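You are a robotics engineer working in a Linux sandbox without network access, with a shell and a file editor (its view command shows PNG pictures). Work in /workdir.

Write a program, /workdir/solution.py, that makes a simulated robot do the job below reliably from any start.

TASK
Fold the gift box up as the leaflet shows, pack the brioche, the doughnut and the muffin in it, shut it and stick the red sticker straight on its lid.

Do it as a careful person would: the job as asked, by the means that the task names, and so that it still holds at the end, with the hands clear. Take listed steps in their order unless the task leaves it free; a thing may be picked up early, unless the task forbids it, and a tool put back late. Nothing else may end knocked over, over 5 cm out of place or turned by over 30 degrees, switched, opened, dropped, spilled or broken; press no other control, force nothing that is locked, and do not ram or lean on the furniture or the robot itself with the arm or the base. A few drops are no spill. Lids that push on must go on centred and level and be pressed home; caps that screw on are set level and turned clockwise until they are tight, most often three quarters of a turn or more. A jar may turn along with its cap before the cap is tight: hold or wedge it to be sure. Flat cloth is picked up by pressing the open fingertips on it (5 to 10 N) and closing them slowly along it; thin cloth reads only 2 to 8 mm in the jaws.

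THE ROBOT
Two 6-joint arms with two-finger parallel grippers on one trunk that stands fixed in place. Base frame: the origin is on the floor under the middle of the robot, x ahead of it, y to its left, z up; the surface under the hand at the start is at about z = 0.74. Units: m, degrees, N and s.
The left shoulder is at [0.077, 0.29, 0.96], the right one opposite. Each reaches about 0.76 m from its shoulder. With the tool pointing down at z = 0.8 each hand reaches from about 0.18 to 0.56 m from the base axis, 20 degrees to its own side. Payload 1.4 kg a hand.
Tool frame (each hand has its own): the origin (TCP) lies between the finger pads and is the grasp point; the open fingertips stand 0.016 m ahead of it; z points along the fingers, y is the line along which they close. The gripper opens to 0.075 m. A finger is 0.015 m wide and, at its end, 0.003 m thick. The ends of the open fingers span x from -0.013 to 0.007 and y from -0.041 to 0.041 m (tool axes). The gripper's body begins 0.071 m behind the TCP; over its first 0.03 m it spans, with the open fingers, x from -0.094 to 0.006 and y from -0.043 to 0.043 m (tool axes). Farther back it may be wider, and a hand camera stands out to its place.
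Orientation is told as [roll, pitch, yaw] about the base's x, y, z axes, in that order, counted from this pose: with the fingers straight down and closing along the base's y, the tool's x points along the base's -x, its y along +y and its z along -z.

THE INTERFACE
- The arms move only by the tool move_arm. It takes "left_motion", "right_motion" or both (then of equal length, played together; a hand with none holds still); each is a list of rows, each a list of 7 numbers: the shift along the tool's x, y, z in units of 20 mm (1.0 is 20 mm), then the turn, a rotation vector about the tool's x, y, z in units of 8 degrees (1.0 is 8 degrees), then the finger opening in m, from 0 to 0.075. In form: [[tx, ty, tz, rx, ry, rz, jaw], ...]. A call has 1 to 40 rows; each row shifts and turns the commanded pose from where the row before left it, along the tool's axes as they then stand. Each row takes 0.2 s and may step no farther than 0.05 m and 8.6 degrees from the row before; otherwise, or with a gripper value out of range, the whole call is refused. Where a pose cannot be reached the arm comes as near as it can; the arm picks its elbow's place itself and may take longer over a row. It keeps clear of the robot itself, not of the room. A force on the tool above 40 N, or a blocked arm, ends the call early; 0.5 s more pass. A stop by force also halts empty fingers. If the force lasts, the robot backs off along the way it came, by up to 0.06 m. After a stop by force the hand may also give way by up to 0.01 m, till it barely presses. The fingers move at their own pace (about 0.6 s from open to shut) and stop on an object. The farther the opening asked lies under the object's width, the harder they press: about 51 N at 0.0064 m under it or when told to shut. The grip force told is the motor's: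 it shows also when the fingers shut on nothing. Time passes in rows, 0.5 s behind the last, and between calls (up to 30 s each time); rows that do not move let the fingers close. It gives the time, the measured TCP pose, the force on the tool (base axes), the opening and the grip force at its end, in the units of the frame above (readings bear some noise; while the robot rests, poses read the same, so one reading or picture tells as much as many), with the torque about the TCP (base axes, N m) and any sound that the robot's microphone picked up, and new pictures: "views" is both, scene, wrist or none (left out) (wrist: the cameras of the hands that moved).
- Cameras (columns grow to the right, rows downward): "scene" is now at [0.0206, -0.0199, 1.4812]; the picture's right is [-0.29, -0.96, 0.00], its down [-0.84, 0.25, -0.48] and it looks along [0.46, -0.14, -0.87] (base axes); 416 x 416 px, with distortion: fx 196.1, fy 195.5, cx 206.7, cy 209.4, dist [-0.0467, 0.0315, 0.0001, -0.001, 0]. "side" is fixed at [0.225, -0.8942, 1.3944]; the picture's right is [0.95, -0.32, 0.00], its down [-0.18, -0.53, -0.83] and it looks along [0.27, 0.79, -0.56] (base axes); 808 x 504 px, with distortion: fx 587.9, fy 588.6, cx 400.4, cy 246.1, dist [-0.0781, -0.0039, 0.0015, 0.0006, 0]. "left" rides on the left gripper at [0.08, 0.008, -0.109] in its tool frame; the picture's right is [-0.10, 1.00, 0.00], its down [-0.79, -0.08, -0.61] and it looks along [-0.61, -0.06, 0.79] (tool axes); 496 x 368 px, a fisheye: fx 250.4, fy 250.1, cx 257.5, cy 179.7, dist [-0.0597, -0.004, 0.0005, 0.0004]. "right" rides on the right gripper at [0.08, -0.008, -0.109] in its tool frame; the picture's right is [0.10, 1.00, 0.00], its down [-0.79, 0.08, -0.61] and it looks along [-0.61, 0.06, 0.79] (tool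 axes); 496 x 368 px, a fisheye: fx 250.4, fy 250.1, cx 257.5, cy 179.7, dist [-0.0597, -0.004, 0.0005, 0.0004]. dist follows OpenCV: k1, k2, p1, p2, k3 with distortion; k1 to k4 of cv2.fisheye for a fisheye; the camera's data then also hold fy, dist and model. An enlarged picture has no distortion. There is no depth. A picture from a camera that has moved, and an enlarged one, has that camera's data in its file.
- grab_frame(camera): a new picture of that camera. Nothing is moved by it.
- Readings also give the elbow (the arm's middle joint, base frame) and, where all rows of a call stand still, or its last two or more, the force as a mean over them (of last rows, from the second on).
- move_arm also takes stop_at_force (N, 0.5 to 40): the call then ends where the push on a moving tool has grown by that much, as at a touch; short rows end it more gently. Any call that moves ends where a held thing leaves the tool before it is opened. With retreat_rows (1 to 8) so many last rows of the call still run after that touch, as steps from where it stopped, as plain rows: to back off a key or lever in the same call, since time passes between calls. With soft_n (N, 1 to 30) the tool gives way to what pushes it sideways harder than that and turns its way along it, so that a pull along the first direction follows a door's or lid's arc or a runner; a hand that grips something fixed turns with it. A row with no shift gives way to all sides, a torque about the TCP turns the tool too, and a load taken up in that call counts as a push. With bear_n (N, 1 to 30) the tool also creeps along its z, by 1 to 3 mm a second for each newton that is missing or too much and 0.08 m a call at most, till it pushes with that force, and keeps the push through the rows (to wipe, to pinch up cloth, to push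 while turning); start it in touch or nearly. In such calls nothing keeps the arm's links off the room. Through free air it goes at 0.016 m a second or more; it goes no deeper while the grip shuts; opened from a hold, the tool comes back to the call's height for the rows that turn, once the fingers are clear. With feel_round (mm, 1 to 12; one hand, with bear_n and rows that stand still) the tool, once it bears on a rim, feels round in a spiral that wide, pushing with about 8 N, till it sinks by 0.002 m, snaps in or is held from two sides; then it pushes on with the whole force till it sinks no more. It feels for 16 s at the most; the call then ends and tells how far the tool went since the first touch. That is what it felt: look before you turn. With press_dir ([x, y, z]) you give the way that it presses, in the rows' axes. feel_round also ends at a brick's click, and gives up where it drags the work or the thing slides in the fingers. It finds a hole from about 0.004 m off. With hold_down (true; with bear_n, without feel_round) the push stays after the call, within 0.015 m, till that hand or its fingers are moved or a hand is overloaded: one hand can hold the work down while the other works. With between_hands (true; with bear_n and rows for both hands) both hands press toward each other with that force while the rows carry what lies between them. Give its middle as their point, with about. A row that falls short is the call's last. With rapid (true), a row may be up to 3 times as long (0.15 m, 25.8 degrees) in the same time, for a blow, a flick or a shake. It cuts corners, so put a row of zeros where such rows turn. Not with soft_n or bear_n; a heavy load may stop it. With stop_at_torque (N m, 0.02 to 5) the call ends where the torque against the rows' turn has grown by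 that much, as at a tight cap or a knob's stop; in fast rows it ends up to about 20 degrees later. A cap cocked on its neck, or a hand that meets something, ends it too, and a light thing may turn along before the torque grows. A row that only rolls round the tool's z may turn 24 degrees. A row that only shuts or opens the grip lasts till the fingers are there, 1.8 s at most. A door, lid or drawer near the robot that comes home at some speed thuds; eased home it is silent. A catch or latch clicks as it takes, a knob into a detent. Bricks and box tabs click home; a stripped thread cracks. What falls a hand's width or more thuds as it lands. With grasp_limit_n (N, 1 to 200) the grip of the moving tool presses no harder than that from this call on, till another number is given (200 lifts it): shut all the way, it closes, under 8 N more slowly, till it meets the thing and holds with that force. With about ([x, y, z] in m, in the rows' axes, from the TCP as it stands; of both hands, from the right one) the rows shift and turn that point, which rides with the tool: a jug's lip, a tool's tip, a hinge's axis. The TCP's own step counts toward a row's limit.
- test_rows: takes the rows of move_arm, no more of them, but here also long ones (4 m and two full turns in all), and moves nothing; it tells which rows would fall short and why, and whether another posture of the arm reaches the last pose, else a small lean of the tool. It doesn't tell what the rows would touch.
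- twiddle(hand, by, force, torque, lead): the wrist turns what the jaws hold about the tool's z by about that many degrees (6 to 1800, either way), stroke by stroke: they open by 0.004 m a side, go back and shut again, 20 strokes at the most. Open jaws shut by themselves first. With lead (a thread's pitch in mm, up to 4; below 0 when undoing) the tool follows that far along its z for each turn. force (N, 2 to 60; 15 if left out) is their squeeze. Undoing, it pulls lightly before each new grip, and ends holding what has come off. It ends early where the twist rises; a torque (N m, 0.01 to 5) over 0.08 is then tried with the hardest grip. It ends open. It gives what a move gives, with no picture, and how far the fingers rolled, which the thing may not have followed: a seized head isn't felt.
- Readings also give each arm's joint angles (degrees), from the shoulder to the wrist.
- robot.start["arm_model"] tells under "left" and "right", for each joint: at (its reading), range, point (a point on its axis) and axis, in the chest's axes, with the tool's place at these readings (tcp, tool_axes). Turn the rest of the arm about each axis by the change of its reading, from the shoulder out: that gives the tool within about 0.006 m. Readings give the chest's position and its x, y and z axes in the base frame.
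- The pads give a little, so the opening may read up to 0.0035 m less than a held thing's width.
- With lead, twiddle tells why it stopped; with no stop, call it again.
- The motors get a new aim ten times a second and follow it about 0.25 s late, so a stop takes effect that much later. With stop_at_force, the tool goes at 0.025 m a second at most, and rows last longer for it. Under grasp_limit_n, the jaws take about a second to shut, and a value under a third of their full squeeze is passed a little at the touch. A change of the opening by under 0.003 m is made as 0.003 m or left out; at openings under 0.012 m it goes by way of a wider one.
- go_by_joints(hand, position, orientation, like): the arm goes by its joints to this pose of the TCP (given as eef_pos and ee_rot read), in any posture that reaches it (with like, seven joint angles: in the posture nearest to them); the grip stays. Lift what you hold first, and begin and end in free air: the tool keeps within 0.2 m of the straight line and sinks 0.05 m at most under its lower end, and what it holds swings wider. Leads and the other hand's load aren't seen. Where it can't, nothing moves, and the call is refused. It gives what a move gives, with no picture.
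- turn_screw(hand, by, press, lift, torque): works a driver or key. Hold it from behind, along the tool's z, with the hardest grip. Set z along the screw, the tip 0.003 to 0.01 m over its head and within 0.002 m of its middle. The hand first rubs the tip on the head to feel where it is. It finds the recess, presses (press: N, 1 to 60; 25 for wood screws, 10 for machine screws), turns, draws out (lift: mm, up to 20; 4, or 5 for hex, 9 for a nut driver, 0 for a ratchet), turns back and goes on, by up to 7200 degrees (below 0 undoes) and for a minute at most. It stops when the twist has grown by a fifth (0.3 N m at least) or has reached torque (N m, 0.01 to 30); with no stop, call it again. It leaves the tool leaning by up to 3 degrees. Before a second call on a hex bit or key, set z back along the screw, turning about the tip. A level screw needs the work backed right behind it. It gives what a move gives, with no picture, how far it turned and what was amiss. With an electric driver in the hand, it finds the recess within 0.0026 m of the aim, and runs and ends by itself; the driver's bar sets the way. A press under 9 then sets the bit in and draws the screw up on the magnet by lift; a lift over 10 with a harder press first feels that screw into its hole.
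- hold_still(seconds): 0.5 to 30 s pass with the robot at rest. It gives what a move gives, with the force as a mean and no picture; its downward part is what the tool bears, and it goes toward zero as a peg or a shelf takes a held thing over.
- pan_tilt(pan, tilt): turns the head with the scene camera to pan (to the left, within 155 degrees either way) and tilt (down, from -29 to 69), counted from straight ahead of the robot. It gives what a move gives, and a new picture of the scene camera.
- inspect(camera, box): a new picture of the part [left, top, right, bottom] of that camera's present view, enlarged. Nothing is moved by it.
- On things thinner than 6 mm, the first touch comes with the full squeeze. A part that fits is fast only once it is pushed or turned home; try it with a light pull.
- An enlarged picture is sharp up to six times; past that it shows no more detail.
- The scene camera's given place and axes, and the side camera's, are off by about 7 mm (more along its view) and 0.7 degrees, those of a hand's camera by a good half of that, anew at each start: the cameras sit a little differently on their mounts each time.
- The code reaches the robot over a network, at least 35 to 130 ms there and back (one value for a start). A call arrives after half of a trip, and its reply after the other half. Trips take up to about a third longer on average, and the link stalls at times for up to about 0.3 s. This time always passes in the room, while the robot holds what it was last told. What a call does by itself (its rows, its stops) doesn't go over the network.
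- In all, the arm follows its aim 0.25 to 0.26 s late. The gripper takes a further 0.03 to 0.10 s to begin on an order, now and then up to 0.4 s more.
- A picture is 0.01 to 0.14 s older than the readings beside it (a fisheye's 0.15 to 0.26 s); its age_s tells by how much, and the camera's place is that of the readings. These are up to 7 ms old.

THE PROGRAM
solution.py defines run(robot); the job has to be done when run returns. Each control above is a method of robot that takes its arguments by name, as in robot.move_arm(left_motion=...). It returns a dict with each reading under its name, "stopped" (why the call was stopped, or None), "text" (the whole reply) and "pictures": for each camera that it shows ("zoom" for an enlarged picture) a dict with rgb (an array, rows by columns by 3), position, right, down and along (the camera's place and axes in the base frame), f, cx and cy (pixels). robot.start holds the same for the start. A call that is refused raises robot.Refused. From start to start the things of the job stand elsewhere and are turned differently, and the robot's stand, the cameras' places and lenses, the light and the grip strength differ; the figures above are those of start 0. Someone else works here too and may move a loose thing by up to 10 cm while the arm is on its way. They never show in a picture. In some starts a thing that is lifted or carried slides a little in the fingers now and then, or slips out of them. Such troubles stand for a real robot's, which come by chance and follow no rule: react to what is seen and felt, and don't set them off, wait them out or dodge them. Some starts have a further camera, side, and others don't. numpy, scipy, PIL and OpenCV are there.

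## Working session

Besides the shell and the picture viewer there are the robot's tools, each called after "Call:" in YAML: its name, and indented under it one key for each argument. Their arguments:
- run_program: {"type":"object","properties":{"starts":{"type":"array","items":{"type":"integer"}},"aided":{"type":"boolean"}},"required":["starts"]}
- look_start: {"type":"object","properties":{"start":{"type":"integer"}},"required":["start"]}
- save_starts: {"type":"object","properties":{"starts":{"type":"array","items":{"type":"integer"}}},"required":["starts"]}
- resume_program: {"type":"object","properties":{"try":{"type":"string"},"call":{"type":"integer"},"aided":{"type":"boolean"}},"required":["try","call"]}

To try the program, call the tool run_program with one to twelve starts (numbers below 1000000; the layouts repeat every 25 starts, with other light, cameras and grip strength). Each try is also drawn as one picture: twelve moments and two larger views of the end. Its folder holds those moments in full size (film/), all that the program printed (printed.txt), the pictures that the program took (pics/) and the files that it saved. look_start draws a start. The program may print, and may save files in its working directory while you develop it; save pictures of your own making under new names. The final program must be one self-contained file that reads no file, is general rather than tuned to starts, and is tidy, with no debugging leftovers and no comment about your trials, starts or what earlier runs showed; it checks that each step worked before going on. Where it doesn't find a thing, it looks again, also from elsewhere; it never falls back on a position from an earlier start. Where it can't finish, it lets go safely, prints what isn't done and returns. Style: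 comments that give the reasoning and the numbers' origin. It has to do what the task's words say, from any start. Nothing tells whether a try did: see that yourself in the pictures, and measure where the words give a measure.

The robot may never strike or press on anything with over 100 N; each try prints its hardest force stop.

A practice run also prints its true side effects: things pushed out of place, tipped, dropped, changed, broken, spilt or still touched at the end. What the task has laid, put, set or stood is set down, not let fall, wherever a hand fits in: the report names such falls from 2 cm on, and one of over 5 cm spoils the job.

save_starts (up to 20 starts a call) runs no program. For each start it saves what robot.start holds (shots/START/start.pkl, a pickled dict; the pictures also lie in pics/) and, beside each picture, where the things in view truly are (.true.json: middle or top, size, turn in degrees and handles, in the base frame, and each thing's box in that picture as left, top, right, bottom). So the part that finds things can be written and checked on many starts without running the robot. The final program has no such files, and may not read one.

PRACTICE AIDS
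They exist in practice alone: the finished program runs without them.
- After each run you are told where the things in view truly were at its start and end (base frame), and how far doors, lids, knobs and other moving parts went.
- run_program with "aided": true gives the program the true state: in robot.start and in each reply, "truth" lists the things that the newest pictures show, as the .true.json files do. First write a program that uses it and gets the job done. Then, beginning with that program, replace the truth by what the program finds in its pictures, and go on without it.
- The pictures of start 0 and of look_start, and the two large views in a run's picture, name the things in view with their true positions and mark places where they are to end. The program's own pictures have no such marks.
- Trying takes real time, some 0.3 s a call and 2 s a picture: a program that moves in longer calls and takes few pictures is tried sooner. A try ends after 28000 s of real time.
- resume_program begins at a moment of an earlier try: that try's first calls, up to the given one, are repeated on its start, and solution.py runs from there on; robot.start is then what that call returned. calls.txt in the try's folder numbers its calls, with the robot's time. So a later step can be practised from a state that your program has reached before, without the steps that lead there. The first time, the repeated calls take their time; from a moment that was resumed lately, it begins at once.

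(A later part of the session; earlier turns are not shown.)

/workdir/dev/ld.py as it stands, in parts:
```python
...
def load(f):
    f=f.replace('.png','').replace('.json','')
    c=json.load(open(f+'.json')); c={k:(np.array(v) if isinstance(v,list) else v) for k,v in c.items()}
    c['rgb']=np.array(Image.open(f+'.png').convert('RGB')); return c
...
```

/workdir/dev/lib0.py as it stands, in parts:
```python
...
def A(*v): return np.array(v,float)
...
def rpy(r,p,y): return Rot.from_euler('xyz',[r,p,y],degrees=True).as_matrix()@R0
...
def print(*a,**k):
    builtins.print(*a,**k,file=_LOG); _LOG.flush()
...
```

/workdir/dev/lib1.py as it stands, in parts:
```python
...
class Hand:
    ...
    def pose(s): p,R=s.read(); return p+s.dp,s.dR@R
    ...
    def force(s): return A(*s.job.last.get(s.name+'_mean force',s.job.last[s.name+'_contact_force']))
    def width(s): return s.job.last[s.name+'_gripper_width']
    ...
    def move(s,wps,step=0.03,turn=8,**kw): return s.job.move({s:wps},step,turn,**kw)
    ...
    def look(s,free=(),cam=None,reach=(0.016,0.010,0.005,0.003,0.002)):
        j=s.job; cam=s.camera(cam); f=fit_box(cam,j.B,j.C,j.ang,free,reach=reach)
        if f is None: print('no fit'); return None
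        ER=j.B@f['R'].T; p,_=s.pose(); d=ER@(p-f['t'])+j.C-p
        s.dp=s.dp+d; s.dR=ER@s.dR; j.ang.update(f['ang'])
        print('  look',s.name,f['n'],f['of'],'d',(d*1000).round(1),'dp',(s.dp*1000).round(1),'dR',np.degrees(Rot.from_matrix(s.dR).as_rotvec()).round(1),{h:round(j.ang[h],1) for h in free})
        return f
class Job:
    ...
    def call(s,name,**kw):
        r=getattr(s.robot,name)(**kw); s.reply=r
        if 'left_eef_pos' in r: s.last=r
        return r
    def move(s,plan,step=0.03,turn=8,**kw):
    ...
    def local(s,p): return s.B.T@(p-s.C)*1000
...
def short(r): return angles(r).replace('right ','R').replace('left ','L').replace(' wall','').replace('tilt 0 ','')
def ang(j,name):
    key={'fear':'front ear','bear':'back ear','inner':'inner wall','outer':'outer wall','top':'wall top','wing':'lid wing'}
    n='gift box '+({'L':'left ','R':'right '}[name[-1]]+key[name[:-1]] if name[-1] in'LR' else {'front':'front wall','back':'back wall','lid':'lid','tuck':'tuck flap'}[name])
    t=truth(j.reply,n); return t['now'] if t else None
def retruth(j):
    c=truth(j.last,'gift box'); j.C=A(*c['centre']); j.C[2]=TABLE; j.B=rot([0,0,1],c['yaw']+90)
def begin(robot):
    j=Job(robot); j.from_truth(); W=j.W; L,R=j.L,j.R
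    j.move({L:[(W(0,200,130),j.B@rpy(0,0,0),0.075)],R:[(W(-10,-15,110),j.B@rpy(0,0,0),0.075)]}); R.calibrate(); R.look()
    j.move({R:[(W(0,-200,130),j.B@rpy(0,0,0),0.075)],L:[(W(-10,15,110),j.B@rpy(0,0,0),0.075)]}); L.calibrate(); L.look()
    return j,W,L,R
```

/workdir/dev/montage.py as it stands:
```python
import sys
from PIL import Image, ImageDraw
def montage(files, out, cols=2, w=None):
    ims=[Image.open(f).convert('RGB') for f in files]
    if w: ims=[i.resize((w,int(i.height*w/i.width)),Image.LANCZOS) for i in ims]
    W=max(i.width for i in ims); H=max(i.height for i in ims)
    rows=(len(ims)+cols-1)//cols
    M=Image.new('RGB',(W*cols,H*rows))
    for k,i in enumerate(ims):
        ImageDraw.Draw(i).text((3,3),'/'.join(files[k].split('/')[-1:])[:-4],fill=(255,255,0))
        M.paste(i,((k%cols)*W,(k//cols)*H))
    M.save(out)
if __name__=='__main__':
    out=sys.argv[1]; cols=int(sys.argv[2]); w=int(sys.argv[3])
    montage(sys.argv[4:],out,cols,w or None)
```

View /workdir/start0/pics/000_side.png

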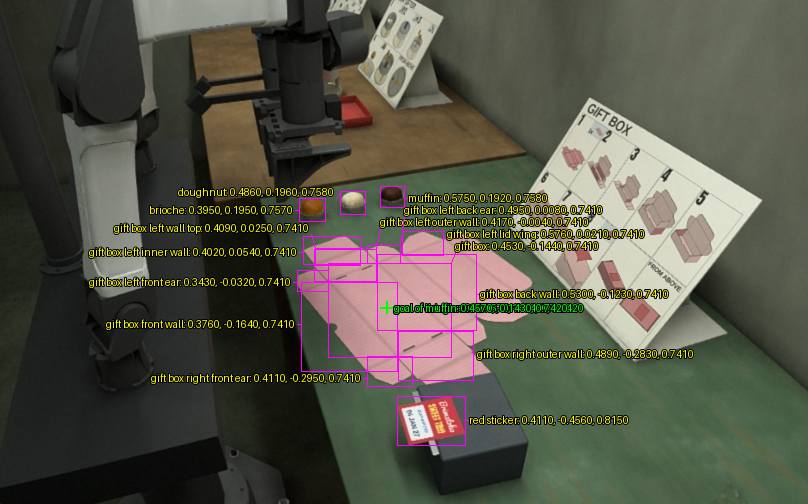

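```bash
cd /workdir; cat > dev/e16.py <<'EOF'
def run(robot):
    j,W,L,R=begin(robot)
    def st(tag,pic=False):
        if pic: j.call('inspect',camera='right',box=[200-22,150-22,200+22,150+22])
        o=[]
        for h in(L,R):
            p,Rm=h.pose(); o+=[j.local(p+Rm@A(0,h.sg*h.width()/2,0.016)).round(0),h.force().round(0)]
        print(tag,j.last['clock'],*o,short(j.last)[33:])
    def both(pts,step=0.02,**kw):
        def tip(h,u,v,w,tilt): Rr=j.B@rpy(-h.sg*tilt,0,0); return (W(u,h.sg*v,w)-Rr@A(0,h.sg*0.0375,0.016),Rr,0.075)
        return j.move({h:[tip(h,*p) for p in pts] for h in(L,R)},step,**kw)
    def squeeze(u,hinge,Lh,t,pre,name):
        retruth(j); e=hinge+Lh; print('TRIAL',name,t,pre)
        both([(u,e+10,60,t)],0.03); both([(u,e+10,15,t)]); L.look(); R.look()
        both([(u,e+8,-3,t),(u,e-pre,-3,t)],0.008); st('push',1)
        both([(u,e-pre,38,t)],0.008); st('up')
        ok=min(ang(j,name+'L') or 0,ang(j,name+'R') or 0)>15
        def arc(a): r=32; return (u,hinge+r*np.cos(np.radians(a)),r*np.sin(np.radians(a)),np.interp(a,[60,120],[40,20]))
        if ok:
          both([(u,e+10,20,t),(u,e+10,0,t)]); st('rest')
          both([(u,e-22,2,t),(u,hinge+12,22,t)],0.01); st('in')
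          for top,hold in((175,0),(175,10),(175,30),(175,60),(175,120),(175,240)):
            both([arc(a) for a in range(80,top+1,5)]); st(('to',top,hold))
            for k in range(0,hold,30): j.call('hold_still',seconds=min(30,hold))
            both([arc(a) for a in range(top,69,-10)]); st('  back')
          both([(u,e,70,20)]); both([(u,hinge-55,70,20),(u,hinge-55,25,20)]); st('inside')
          for a in(90,60,30,5):
            both([(u,hinge+30*np.cos(np.radians(b))-4,30*np.sin(np.radians(b))+3,10) for b in range(150,a-1,-10)]); st(('rev',a))
            both([(u,hinge+30*np.cos(np.radians(b))-4,30*np.sin(np.radians(b))+3,10) for b in range(a,161,10)]); st('  back')
          both([(u,hinge-30,110,20)]); return True
        both([(u,e+10,15,t),(u,e+10,110,t)]); st('away')
        return ok
    for t in(40,45,40):
        if squeeze(-72,113.5,48.5,t,40,'fear'): break
    j.call('hold_still',seconds=30); st('30s')
EOF
cat dev/lib0.py dev/boxmodel.py dev/lib1.py dev/e16.py > solution.py
```

```text
(no output)
```

Call:
run_program:
  starts: [21]
  aided: true

```text
start 21: the program ran to its end; ended at 597 s after 74 calls; force stops 2, the hardest at 41 N; side effects: none; picture: runs/024_start21/film.png
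truly, at the start (base frame, m): gift box middle [0.389, -0.005, 0.741], turned -88.0 degrees; brioche middle [0.395, 0.295, 0.757]; gift box inside top [0.393, -0.005, 0.742], turned -88.0 degrees; doughnut middle [0.486, 0.296, 0.758]; muffin middle [0.575, 0.292, 0.758]; red sticker middle [0.529, -0.349, 0.815], turned -90.0 degrees; gift box left front ear middle [0.306, 0.129, 0.741], turned to -0.0 degrees (shut 90.0, open 0.0); gift box left wall top middle [0.383, 0.169, 0.741], turned to 0.0 degrees (shut 90.0, open 0.0); gift box left inner wall middle [0.383, 0.199, 0.741], turned to 0.0 degrees (shut 90.0, open 0.0); gift box left outer wall middle [0.384, 0.139, 0.741], turned to 0.0 degrees (shut 90.0, open 0.0); gift box left back ear middle [0.463, 0.133, 0.741], turned to 0.0 degrees (shut 90.0, open 0.0); gift box front wall middle [0.309, -0.007, 0.741], turned to -0.0 degrees (shut 90.0, open 0.0); cocoa bun packet middle [0.455, -0.64, 0.819], turned -90.0 degrees; gift box right inner wall middle [0.394, -0.209, 0.741], turned to 0.0 degrees (shut 90.0, open 0.0); green label clip middle [0.36, -0.695, 0.777], turned -90.0 degrees; gift box back wall middle [0.469, -0.003, 0.741], turned to -0.0 degrees (shut 90.0, open 0.0)
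truly, at the end (base frame, m): gift box middle [0.393, 0.055, 0.741], turned -94.0 degrees; brioche middle [0.402, 0.306, 0.757]; gift box inside top [0.397, 0.055, 0.742], turned -94.0 degrees; doughnut middle [0.486, 0.296, 0.758]; muffin middle [0.575, 0.292, 0.758]; red sticker middle [0.529, -0.349, 0.815], turned -90.0 degrees; gift box right front ear middle [0.305, -0.071, 0.754], turned to 34.7 degrees (shut 90.0, open 0.0); gift box front wall middle [0.314, 0.061, 0.741], turned to 0.0 degrees (shut 90.0, open 0.0); gift box right outer wall middle [0.382, -0.089, 0.741], turned to 0.0 degrees (shut 90.0, open 0.0); gift box right wall top middle [0.38, -0.119, 0.741], turned to 0.2 degrees (shut 90.0, open 0.0); gift box left front ear middle [0.324, 0.169, 0.763], turned to 102.2 degrees (shut 90.0, open 0.0); gift box right inner wall middle [0.378, -0.149, 0.741], turned to 0.2 degrees (shut 90.0, open 0.0); gift box right back ear middle [0.461, -0.087, 0.741], turned to 0.0 degrees (shut 90.0, open 0.0); gift box back wall middle [0.473, 0.049, 0.741], turned to -0.0 degrees (shut 90.0, open 0.0); gift box left outer wall middle [0.405, 0.198, 0.741], turned to -0.0 degrees (shut 90.0, open 0.0); gift box left wall top middle [0.407, 0.229, 0.741], turned to 0.5 degrees (shut 90.0, open 0.0)
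truly, parts that move: gift box left front ear turns from 90 (shut) to 0 (open) degrees: -0 at the start, -0.1 to 172 on the way, 102.2 at the end; gift box left wall top turns from 90 (shut) to 0 (open) degrees: 0 at the start, 0 to 1 on the way, 0.5 at the end; gift box left inner wall turns from 90 (shut) to 0 (open) degrees: 0 at the start, 0 to 0.6 on the way, 0.6 at the end; gift box left outer wall turns from 90 (shut) to 0 (open) degrees: 0 at the start, -0.7 to 3.3 on the way, -0 at the end; gift box left back ear turns from 90 (shut) to 0 (open) degrees: 0 at the start, 0 to 3.1 on the way, 1.3 at the end; gift box front wall turns from 90 (shut) to 0 (open) degrees: -0 at the start, -1.2 to -0 on the way, 0 at the end; gift box right inner wall turns from 90 (shut) to 0 (open) degrees: 0 at the start, 0 to 0.2 on the way, 0.2 at the end; gift box back wall turns from 90 (shut) to 0 (open) degrees: -0 at the start, -0.1 to -0 on the way, -0 at the end
```

```bash
cd /workdir; d=$(ls -d runs/* | tail -1); cat $d/log.txt | cut -c1-190
```

```text
right mount [ 1.3  2.2 -2.8] [ 0.12  0.   -0.21]
  look right 257 417 d [ 4.2 -6.9 -2.1] dp [ 4.2 -6.9 -2.1] dR [-0.7  1.3 -0.9] {}
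left mount [-6.3 -0.5  4.9] [-0.03  0.    0.05]
  look left 228 417 d [ 4.   9.6 -2.8] dp [ 4.   9.6 -2.8] dR [ 1.9  1.4 -0.4] {}
TRIAL fear 40 40
  look left 187 405 d [-3.1 -5.5  1.7] dp [ 0.9  4.1 -1.1] dR [ 0.9  1.4 -0.1] {}
  look right 159 405 d [-0.6  2.8  3.1] dp [ 3.6 -4.   1.1] dR [ 0.3  2.1 -0.6] {}
push 12.7 [-75. 161.   2.] [-3. 20. 26.] [ -69. -161.    2.] [ -2. -18.  20.] 
  !! ['stopped in row 2 (left hand): the force on the tool passed its limit at 40 N (the readings are from after the stop); the commanded pose is now the measured one']
  STOP stopped in row 2 (left hand): the force on the tool passed its limit at 40 N (the readings are from after the stop); the commanded pose is now the measured one
up 13.5 [-77. 166.   3.] [0. 2. 3.] [ -69. -160.    3.] [-0. -2.  3.] 
away 15.5 [-73. 170. 105.] [-0. -0. -2.] [ -74. -169.  106.] [-1.  0. -0.] 
TRIAL fear 45 40
  look left 186 403 d [ 1.1 -0.7  0.5] dp [ 2.   3.4 -0.6] dR [ 0.7  1.3 -0.8] {}
  look right 169 402 d [-1.6  0.8 -0.5] dp [ 2.  -3.2  0.6] dR [ 0.4  2.1 -1.3] {}
  !! ['stopped in row 9 (left hand): the force on the tool passed its limit at 41 N (the readings are from after the stop); the commanded pose is now the measured one']
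  STOP stopped in row 9 (left hand): the force on the tool passed its limit at 41 N (the readings are from after the stop); the commanded pose is now the measured one
push 20.4 [-68. 164.   3.] [-1.  2.  4.] [ -70. -160.    2.] [ 0. -4.  4.] 
up 22.4 [-72. 118.  36.] [ 2.  0. -0.] [ -72. -119.   36.] [ 0. -0. -1.] 
away 24.5 [-74. 169. 106.] [-0.  0. -1.] [ -73. -168.  106.] [-0. -0. -1.] 
TRIAL fear 40 40
  look left 196 404 d [ 0.6  2.3 -0.8] dp [ 2.6  5.7 -1.4] dR [ 0.8  1.3 -0.6] {}
  look right 164 404 d [ 0.4 -0.7  0.2] dp [ 2.5 -3.9  0.8] dR [ 0.4  2.1 -1.4] {}
push 29.2 [-68. 158.   2.] [-0. 23. 24.] [ -67. -156.    2.] [ -0. -18.  21.] 
up 31.0 [-72. 154.  22.] [-0. 11.  2.] [ -72. -153.   24.] [  0. -11.   2.] Lfront ear=20.8 Rfront ear=24.5
rest 32.3 [-69. 165.   2.] [1. 2. 7.] [ -68. -165.    2.] [-1. -1.  4.] Lfront ear=5.3 Rfront ear=7.0
in 34.3 [-75. 125.  19.] [ 0.  2. -0.] [ -72. -123.   19.] [ 1. -0. -0.] ilt 4 Lfront ear=25.4 Rfront ear=40.3 Louter=-0.7
('to', 175, 0) 38.8 [-81. 108.   2.] [0. 6. 5.] [ -81. -106.    2.] [-0. -6.  4.] tilt 3 Lfront ear=80.5 Rfront ear=69.8 Louter=3.3 Lwall top=0.8 Lback ear=3.1
  back 41.6 [-72. 116.  31.] [ 0. -1. -0.] [ -70. -117.   31.] [-0. -0.  0.] tilt 5 Lfront ear=51.9 Rfront ear=48.9 Router=-1.7 front=-1.2 Lwall top=0.8 Lback ear=1.3
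('to', 175, 10) 46.1 [-71.  84.  12.] [0. 2. 7.] [-71. -86.   3.] [ 1. -2.  3.] lt 1 Rfront ear=71.1 Lfront ear=172.0 Router=-1.5 Louter=1.0 Lwall top=1.0
  back 59.4 [-74. 116.  30.] [ 0. -0.  0.] [ -70. -116.   32.] [ 2.  1. -1.] front ear=40.5 Lfront ear=103.6 Lwall top=1.0
('to', 175, 30) 64.0 [-74.  76.   7.] [-0.  1.  0.] [-70. -75.   6.] [-1. -0. -1.] front ear=31.8 Lfront ear=103.4 Lwall top=0.7
  back 97.3 [-74. 116.  32.] [ 0. -0.  1.] [ -71. -116.   31.] [ 1. -1.  0.] front ear=34.9 Lfront ear=103.4 Lwall top=0.7
('to', 175, 60) 101.9 [-75.  75.   7.] [-0.  0.  2.] [-71. -76.   5.] [1. 0. 0.] front ear=34.9 Lfront ear=103.4 Lwall top=0.7
  back 165.7 [-74. 115.  31.] [-0. -0. -1.] [ -72. -117.   31.] [-0.  1. -1.] front ear=35.4 Lfront ear=103.4
('to', 175, 120) 170.2 [-75.  75.   6.] [-1.  0.  1.] [-71. -76.   5.] [-2. -1.  1.] front ear=35.4 Lfront ear=103.4
  back 295.2 [-76. 114.  30.] [ 1. -0.  0.] [ -71. -116.   31.] [ 0. -0.  0.] front ear=35.4 Lfront ear=103.3
('to', 175, 240) 299.8 [-76.  75.   7.] [ 0. -0.  1.] [-72. -76.   5.] [-1. -0.  1.] front ear=35.4 Lfront ear=103.3
  back 547.1 [-77. 114.  32.] [ 1. -0. -1.] [ -71. -116.   31.] [-0.  0.  0.] front ear=35.4 Lfront ear=103.3
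inside 550.6 [-80.  68.  26.] [-1.  7.  0.] [-78. -72.  25.] [-1. -6.  0.] front ear=28.4 Lfront ear=103.3
  !! ['left hand out of reach, approached as far as the arm can: row 1 (row 1: the arm would meet the other arm; short by 0.012 m and 5.0 degrees)', 'right hand out of reach, approached as f
  STOP None
('rev', 90) 551.4 [-79.  69.  25.] [ 0.  4. -0.] [-77. -74.  25.] [-0. -4.  1.] front ear=28.5 Lfront ear=103.3
  !! ['left hand out of reach, approached as far as the arm can: row 5 (row 5: the arm would meet the other arm; short by 0.004 m and 0.0 degrees)']
  STOP None
  back 552.9 [-68.  81.  33.] [0. 0. 1.] [-67. -81.  30.] [-1. -0. -0.] front ear=31.8 Lfront ear=103.3
  !! ['left hand out of reach, approached as far as the arm can: row 1 (row 1: the arm would meet the other arm; short by 0.01 m and 2.0 degrees)', 'right hand out of reach, approached as fa
  STOP stopped in row 1 (left hand): the arm was blocked (hand on the other arm); the commanded pose is now the measured one
('rev', 60) 553.6 [-68.  82.  33.] [-0.  0.  1.] [-67. -82.  29.] [-0. -0.  0.] front ear=31.8 Lfront ear=103.3
  !! ['right hand out of reach, approached as far as the arm can: row 11 (row 11: the arm would meet the other arm; short by 0.005 m and 0.0 degrees)']
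  STOP None
  back 556.4 [-74.  88.  25.] [-1.  1.  0.] [-72. -91.  28.] [-1. -1.  0.] front ear=31.8 Lfront ear=103.3
  !! ['stopped in row 1 (left hand): the arm was blocked (arm near the other arm); the commanded pose is now the measured one']
  STOP stopped in row 1 (left hand): the arm was blocked (arm near the other arm); the commanded pose is now the measured one
('rev', 30) 557.1 [-73.  87.  25.] [ 0. -0.  1.] [-73. -91.  27.] [-0. -0.  0.] front ear=31.8 Lfront ear=103.3
  !! ['right hand out of reach, approached as far as the arm can: row 14 (row 14: the arm would meet the other arm; short by 0.006 m and 0.0 degrees)']
  STOP None
  back 560.4 [-74.  88.  24.] [0. 1. 1.] [-74. -92.  27.] [-0. -0.  1.] front ear=31.8 Lfront ear=103.3
  !! ['left hand out of reach, approached as far as the arm can: row 1 (row 1: the arm would meet the other arm; short by 0.008 m and 0.0 degrees)', 'right hand out of reach, approached as f
  STOP None
('rev', 5) 561.2 [-73.  88.  25.] [0. 0. 0.] [-74. -91.  27.] [ 0. -0.  0.] front ear=31.8 Lfront ear=103.3
  !! ['left hand out of reach, approached as far as the arm can: row 16 (row 16: the arm would meet the other arm; short by 0.005 m and 0.0 degrees)']
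  STOP None
  back 565.0 [-73.  93.  27.] [-0.  0. -0.] [-71. -88.  25.] [-0. -1.  1.] front ear=31.9 Lfront ear=102.2
30s 597.2 [-71.  81. 107.] [ 0. -0. -0.] [-72. -82. 108.] [-0.  0. -0.] front ear=34.7 Lfront ear=102.2
```

```bash
cd /workdir
cat dev/ld.py dev/u.py; python3 - <<'EOF'
import json,numpy as np
for s in range(25):
    T={}
    import glob
    for f in glob.glob(f'/workdir/shots/{s}/pics/*.true.json'):
        d=json.load(open(f))
        for t in d.get('things',[]): T.setdefault(t['name'],t)
    b=T.get('gift box'); br=T.get('brioche'); st=T.get('red sticker')
    print(s, 'edge %.3f'%(br['centre'][0]-0.095) if br else None, 'box',b['centre'][:2],'u',(b['yaw']+90+180)%360-180,'c-e %.3f'%(b['centre'][0]-br['centre'][0]+0.095) if br else '', 'past y',br and br['centre'][1],'st',st and (st['centre'][:2],st['yaw']))
EOF
```

```text
import re,os
src=open('/workdir/dev/lib0.py').read().replace("_LOG=open('log.txt','w')","import sys; _LOG=sys.stdout")
exec(src); exec(open('/workdir/dev/boxmodel.py').read())
from PIL import Image
import json,glob
def load(f):
    f=f.replace('.png','').replace('.json','')
    c=json.load(open(f+'.json')); c={k:(np.array(v) if isinstance(v,list) else v) for k,v in c.items()}
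    c['rgb']=np.array(Image.open(f+'.png').convert('RGB')); return c
def tile(ims,out='/workdir/dev/m.png',cols=3):
    H=max(i.shape[0] for i in ims); W=max(i.shape[1] for i in ims); M=np.zeros((H*((len(ims)+cols-1)//cols),W*cols,3),np.uint8)
    for k,i in enumerate(ims): M[k//cols*H:k//cols*H+i.shape[0],k%cols*W:k%cols*W+i.shape[1]]=i
    Image.fromarray(M).save(out)
import json,glob,numpy as np,cv2
from PIL import Image
from scipy.spatial.transform import Rotation as Rot
np.set_printoptions(precision=4, suppress=True, linewidth=160)
def load(f):
    f=f.replace('.png','').replace('.json','')
    c=json.load(open(f+'.json')); c={k:(np.array(v) if isinstance(v,list) else v) for k,v in c.items()}
    c['rgb']=np.array(Image.open(f+'.png').convert('RGB')); return c
def project(cam,P):
    P=np.asarray(P,float); d=P-cam['position']
    x,y,z=d@cam['right'],d@cam['down'],d@cam['along']
    k=cam.get('dist')
    if k is None: u,v=x/z,y/z
    elif cam['model']=='fisheye':
        r=np.hypot(x,y)+1e-12; t=np.arctan2(r,z); t2=t*t
        s=t*(1+t2*(k[0]+t2*(k[1]+t2*(k[2]+t2*k[3]))))/r; u,v=x*s,y*s
    else:
        a,b=x/z,y/z; r2=a*a+b*b; s=1+r2*(k[0]+r2*(k[1]+r2*k[4]))
        u=a*s+2*k[2]*a*b+k[3]*(r2+2*a*a); v=b*s+k[2]*(r2+2*b*b)+2*k[3]*a*b
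    return np.stack([cam['f']*u+cam['cx'],cam.get('fy',cam['f'])*v+cam['cy']],-1)
def warp(cam,O,ex,ey,W,H):
    j,i=np.meshgrid(np.arange(W),np.arange(H))
    uv=project(cam,O+j[...,None]*ex+i[...,None]*ey).astype(np.float32)
    ok=(uv[...,0]>1)&(uv[...,1]>1)&(uv[...,0]<cam['rgb'].shape[1]-2)&(uv[...,1]<cam['rgb'].shape[0]-2)
    return cv2.remap(cam['rgb'],uv[...,0],uv[...,1],cv2.INTER_CUBIC),ok
0 edge 0.300 box [0.453, -0.144] u 15.0 c-e 0.153 past y 0.195 st ([0.411, -0.456], -96.0)
1 edge 0.150 box [0.389, -0.061] u -81.0 c-e 0.239 past y 0.195 st ([0.218, -0.483], -98.0)
2 edge 0.150 box [0.283, -0.051] u -22.0 c-e 0.133 past y 0.245 st ([0.235, -0.383], -119.0)
3 edge 0.150 box [0.348, 0.002] u 98.0 c-e 0.198 past y 0.295 st ([0.285, -0.377], -86.0)
4 edge 0.200 box [0.366, -0.069] u 13.0 c-e 0.166 past y 0.195 st ([0.267, -0.427], -104.0)
5 edge 0.150 box [0.292, -0.029] u -24.0 c-e 0.142 past y 0.295 st ([0.399, -0.402], -66.0)
6 edge 0.250 box [0.443, -0.08] u 10.0 c-e 0.193 past y 0.195 st ([0.502, -0.349], -129.0)
7 edge 0.150 box [0.316, -0.031] u -49.0 c-e 0.166 past y 0.195 st ([0.429, -0.406], -129.0)
8 edge 0.200 box [0.447, -0.003] u -71.0 c-e 0.247 past y 0.245 st ([0.474, -0.385], -127.0)
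9 edge 0.250 box [0.466, 0.171] u -49.0 c-e 0.216 past y 0.345 st ([0.467, -0.347], -61.0)
10 edge 0.250 box [0.417, 0.034] u 8.0 c-e 0.167 past y 0.295 st ([0.527, -0.259], -93.0)
11 edge 0.300 box [0.482, -0.107] u -1.0 c-e 0.182 past y 0.195 st ([0.468, -0.466], -123.0)
12 edge 0.150 box [0.288, -0.14] u 12.0 c-e 0.138 past y 0.145 st ([0.374, -0.492], -103.0)
13 edge 0.250 box [0.405, -0.119] u -28.0 c-e 0.155 past y 0.245 st ([0.328, -0.447], -60.0)
14 edge 0.250 box [0.403, 0.035] u 20.0 c-e 0.153 past y 0.345 st ([0.524, -0.257], -73.0)
15 edge 0.300 box [0.464, -0.205] u -30.0 c-e 0.164 past y 0.145 st ([0.352, -0.507], -78.0)
16 edge 0.250 box [0.356, 0.003] u -12.0 c-e 0.106 past y 0.345 st ([0.307, -0.347], -66.0)
17 edge 0.250 box [0.411, -0.009] u 18.0 c-e 0.161 past y 0.245 st ([0.496, -0.321], -111.0)
18 edge 0.200 box [0.347, -0.084] u 31.0 c-e 0.147 past y 0.195 st ([0.473, -0.453], -110.0)
19 edge 0.200 box [0.394, -0.132] u 66.0 c-e 0.194 past y 0.195 st ([0.302, -0.383], -71.0)
20 edge 0.200 box [0.346, -0.069] u 51.0 c-e 0.146 past y 0.195 st ([0.269, -0.365], -73.0)
21 edge 0.300 box [0.389, -0.005] u 2.0 c-e 0.089 past y 0.295 st ([0.529, -0.349], -90.0)
22 edge 0.300 box [0.377, 0.016] u 0.0 c-e 0.077 past y 0.245 st ([0.497, -0.392], -74.0)
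23 edge 0.198 box [0.417, 0.08] u 145.0 c-e 0.219 past y 0.292 st ([0.348, -0.281], -97.0)
24 edge 0.350 box [0.465, -0.012] u -6.0 c-e 0.115 past y 0.195 st ([0.569, -0.365], -104.0)
```

```bash
cd /workdir; python3 dev/montage.py dev/m.png 4 400 shots/{1,3,6,10,14,17,20,23}/pics/000_scene.png; ls shots/*/pics/000_side.png | tr '\n' ' '; python3 -c "import mujoco" ; pip list 2>/dev/null | head -40
```

```text
shots/0/pics/000_side.png shots/1/pics/000_side.png shots/10/pics/000_side.png shots/11/pics/000_side.png shots/12/pics/000_side.png shots/13/pics/000_side.png shots/14/pics/000_side.png shots/15/pics/000_side.png shots/16/pics/000_side.png shots/17/pics/000_side.png shots/18/pics/000_side.png shots/19/pics/000_side.png shots/2/pics/000_side.png shots/20/pics/000_side.png shots/21/pics/000_side.png shots/22/pics/000_side.png shots/23/pics/000_side.png shots/24/pics/000_side.png shots/3/pics/000_side.png shots/4/pics/000_side.png shots/5/pics/000_side.png shots/6/pics/000_side.png shots/7/pics/000_side.png shots/8/pics/000_side.png shots/9/pics/000_side.png 
```

```bash
cd /workdir; python3 dev/montage.py dev/m.png 3 560 shots/{1,2,3,7,12,19,22,23,24}/pics/000_side.png; python3 -c "
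import importlib
for m in ['mujoco','numba','matplotlib','sklearn','skimage','torch','cffi']:
    try: importlib.import_module(m); print(m,'yes')
    except Exception as e: print(m,'no')
"; which gcc g++ cc; python3 -c "
import pickle
s=pickle.load(open('shots/2/start.pkl','rb')); print(s.keys()); print(s['text'][:1500]); print(s['arm_model']['right'])"
```

```text
mujoco yes
numba no
matplotlib no
sklearn no
skimage no
torch no
cffi no
dict_keys(['stopped', 'text', 'clock', 'left_eef_pos', 'left_ee_rot', 'left_contact_force', 'left_ft_torque', 'left_gripper_width', 'left_grasp_force', 'left_joint angles', 'left_elbow', 'right_eef_pos', 'right_ee_rot', 'right_contact_force', 'right_ft_torque', 'right_gripper_width', 'right_grasp_force', 'right_joint angles', 'right_elbow', 'chest position', 'chest axes', 'head pan, tilt', 'pictures', 'arm_model'])
clock: 0.0
left_eef_pos: [0.2855, 0.1738, 0.9898]
left_ee_rot: [-0.1, -0.1, 0.0]
left_contact_force: [0.3, -0.6, 0.2]
left_ft_torque: [0.02, 0.01, 0.01]
left_gripper_width: 0.075
left_grasp_force: 0.0
left_joint angles: [25.0, 5.4, 0.0, 96.7, 77.8, 89.9, 25.0]
left_elbow: [0.1009, 0.2811, 1.2229]
right_eef_pos: [0.3453, -0.4969, 0.9528]
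right_ee_rot: [-1.0, -0.1, -0.1]
right_contact_force: [0.2, -0.2, 1.4]
right_ft_torque: [0.01, -0.01, 0.02]
right_gripper_width: 0.075
right_grasp_force: 0.1
right_joint angles: [-30.5, 24.4, 0.0, 81.0, 74.0, 90.8, -30.5]
right_elbow: [0.1711, -0.3659, 1.2001]
chest position: [0.0, 0.0001, 0.96]
chest axes: [[1.0, 0.0, 0.0], [0.0, 1.0, 0.0], [0.0, 0.0, 1.0]]
head pan, tilt: [-14.5, 65.2]
{'at': [-30.53, 24.39, 0.0, 81.0, 74.01, 90.8, -30.46], 'range': [[-148.0, 173.0], [-88.0, 118.0], [0.0, 0.0], [2.0, 175.0], [-88.0, 88.0], [2.0, 178.0], [-118.0, 118.0]], 'point': [[0.06, -0.3, -0.0409], [0.0772, -0.3101, 0.0], [0.0772, -0.3101, 0.0], [0.1711, -0.3655, 0.2404], [0.3883, -0.4936, 0.2333], [0.423, -0.5141, 0.1597], [0.389, -0.4946, 0.124]], 'axis': [[0.0, 0.0, 1.0], [0.508, 0.8613, 0.0], [0.0, 0.0, 0.0], [0.508, 0.8613, 0.0], [0.508, 0.8613, 0.0], [-0.8613, 0.508, -0.0104], [0.0018, -0.0173, -0.9998]], 'slides': [False, False, False, False, False, False, False], 'tcp': [0.3453, -0.4969, -0.0071], 'tool_axes': [[-1.0, 0.0013, -0.0018], [0.0014, 0.9999, -0.0173], [0.0018, -0.0173, -0.9998]]}which: no gcc in (/usr/local/sbin:/usr/local/bin:/usr/sbin:/usr/bin:/sbin:/bin)
which: no g++ in (/usr/local/sbin:/usr/local/bin:/usr/sbin:/usr/bin:/sbin:/bin)
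which: no cc in (/usr/local/sbin:/usr/local/bin:/usr/sbin:/usr/bin:/sbin:/bin)
```

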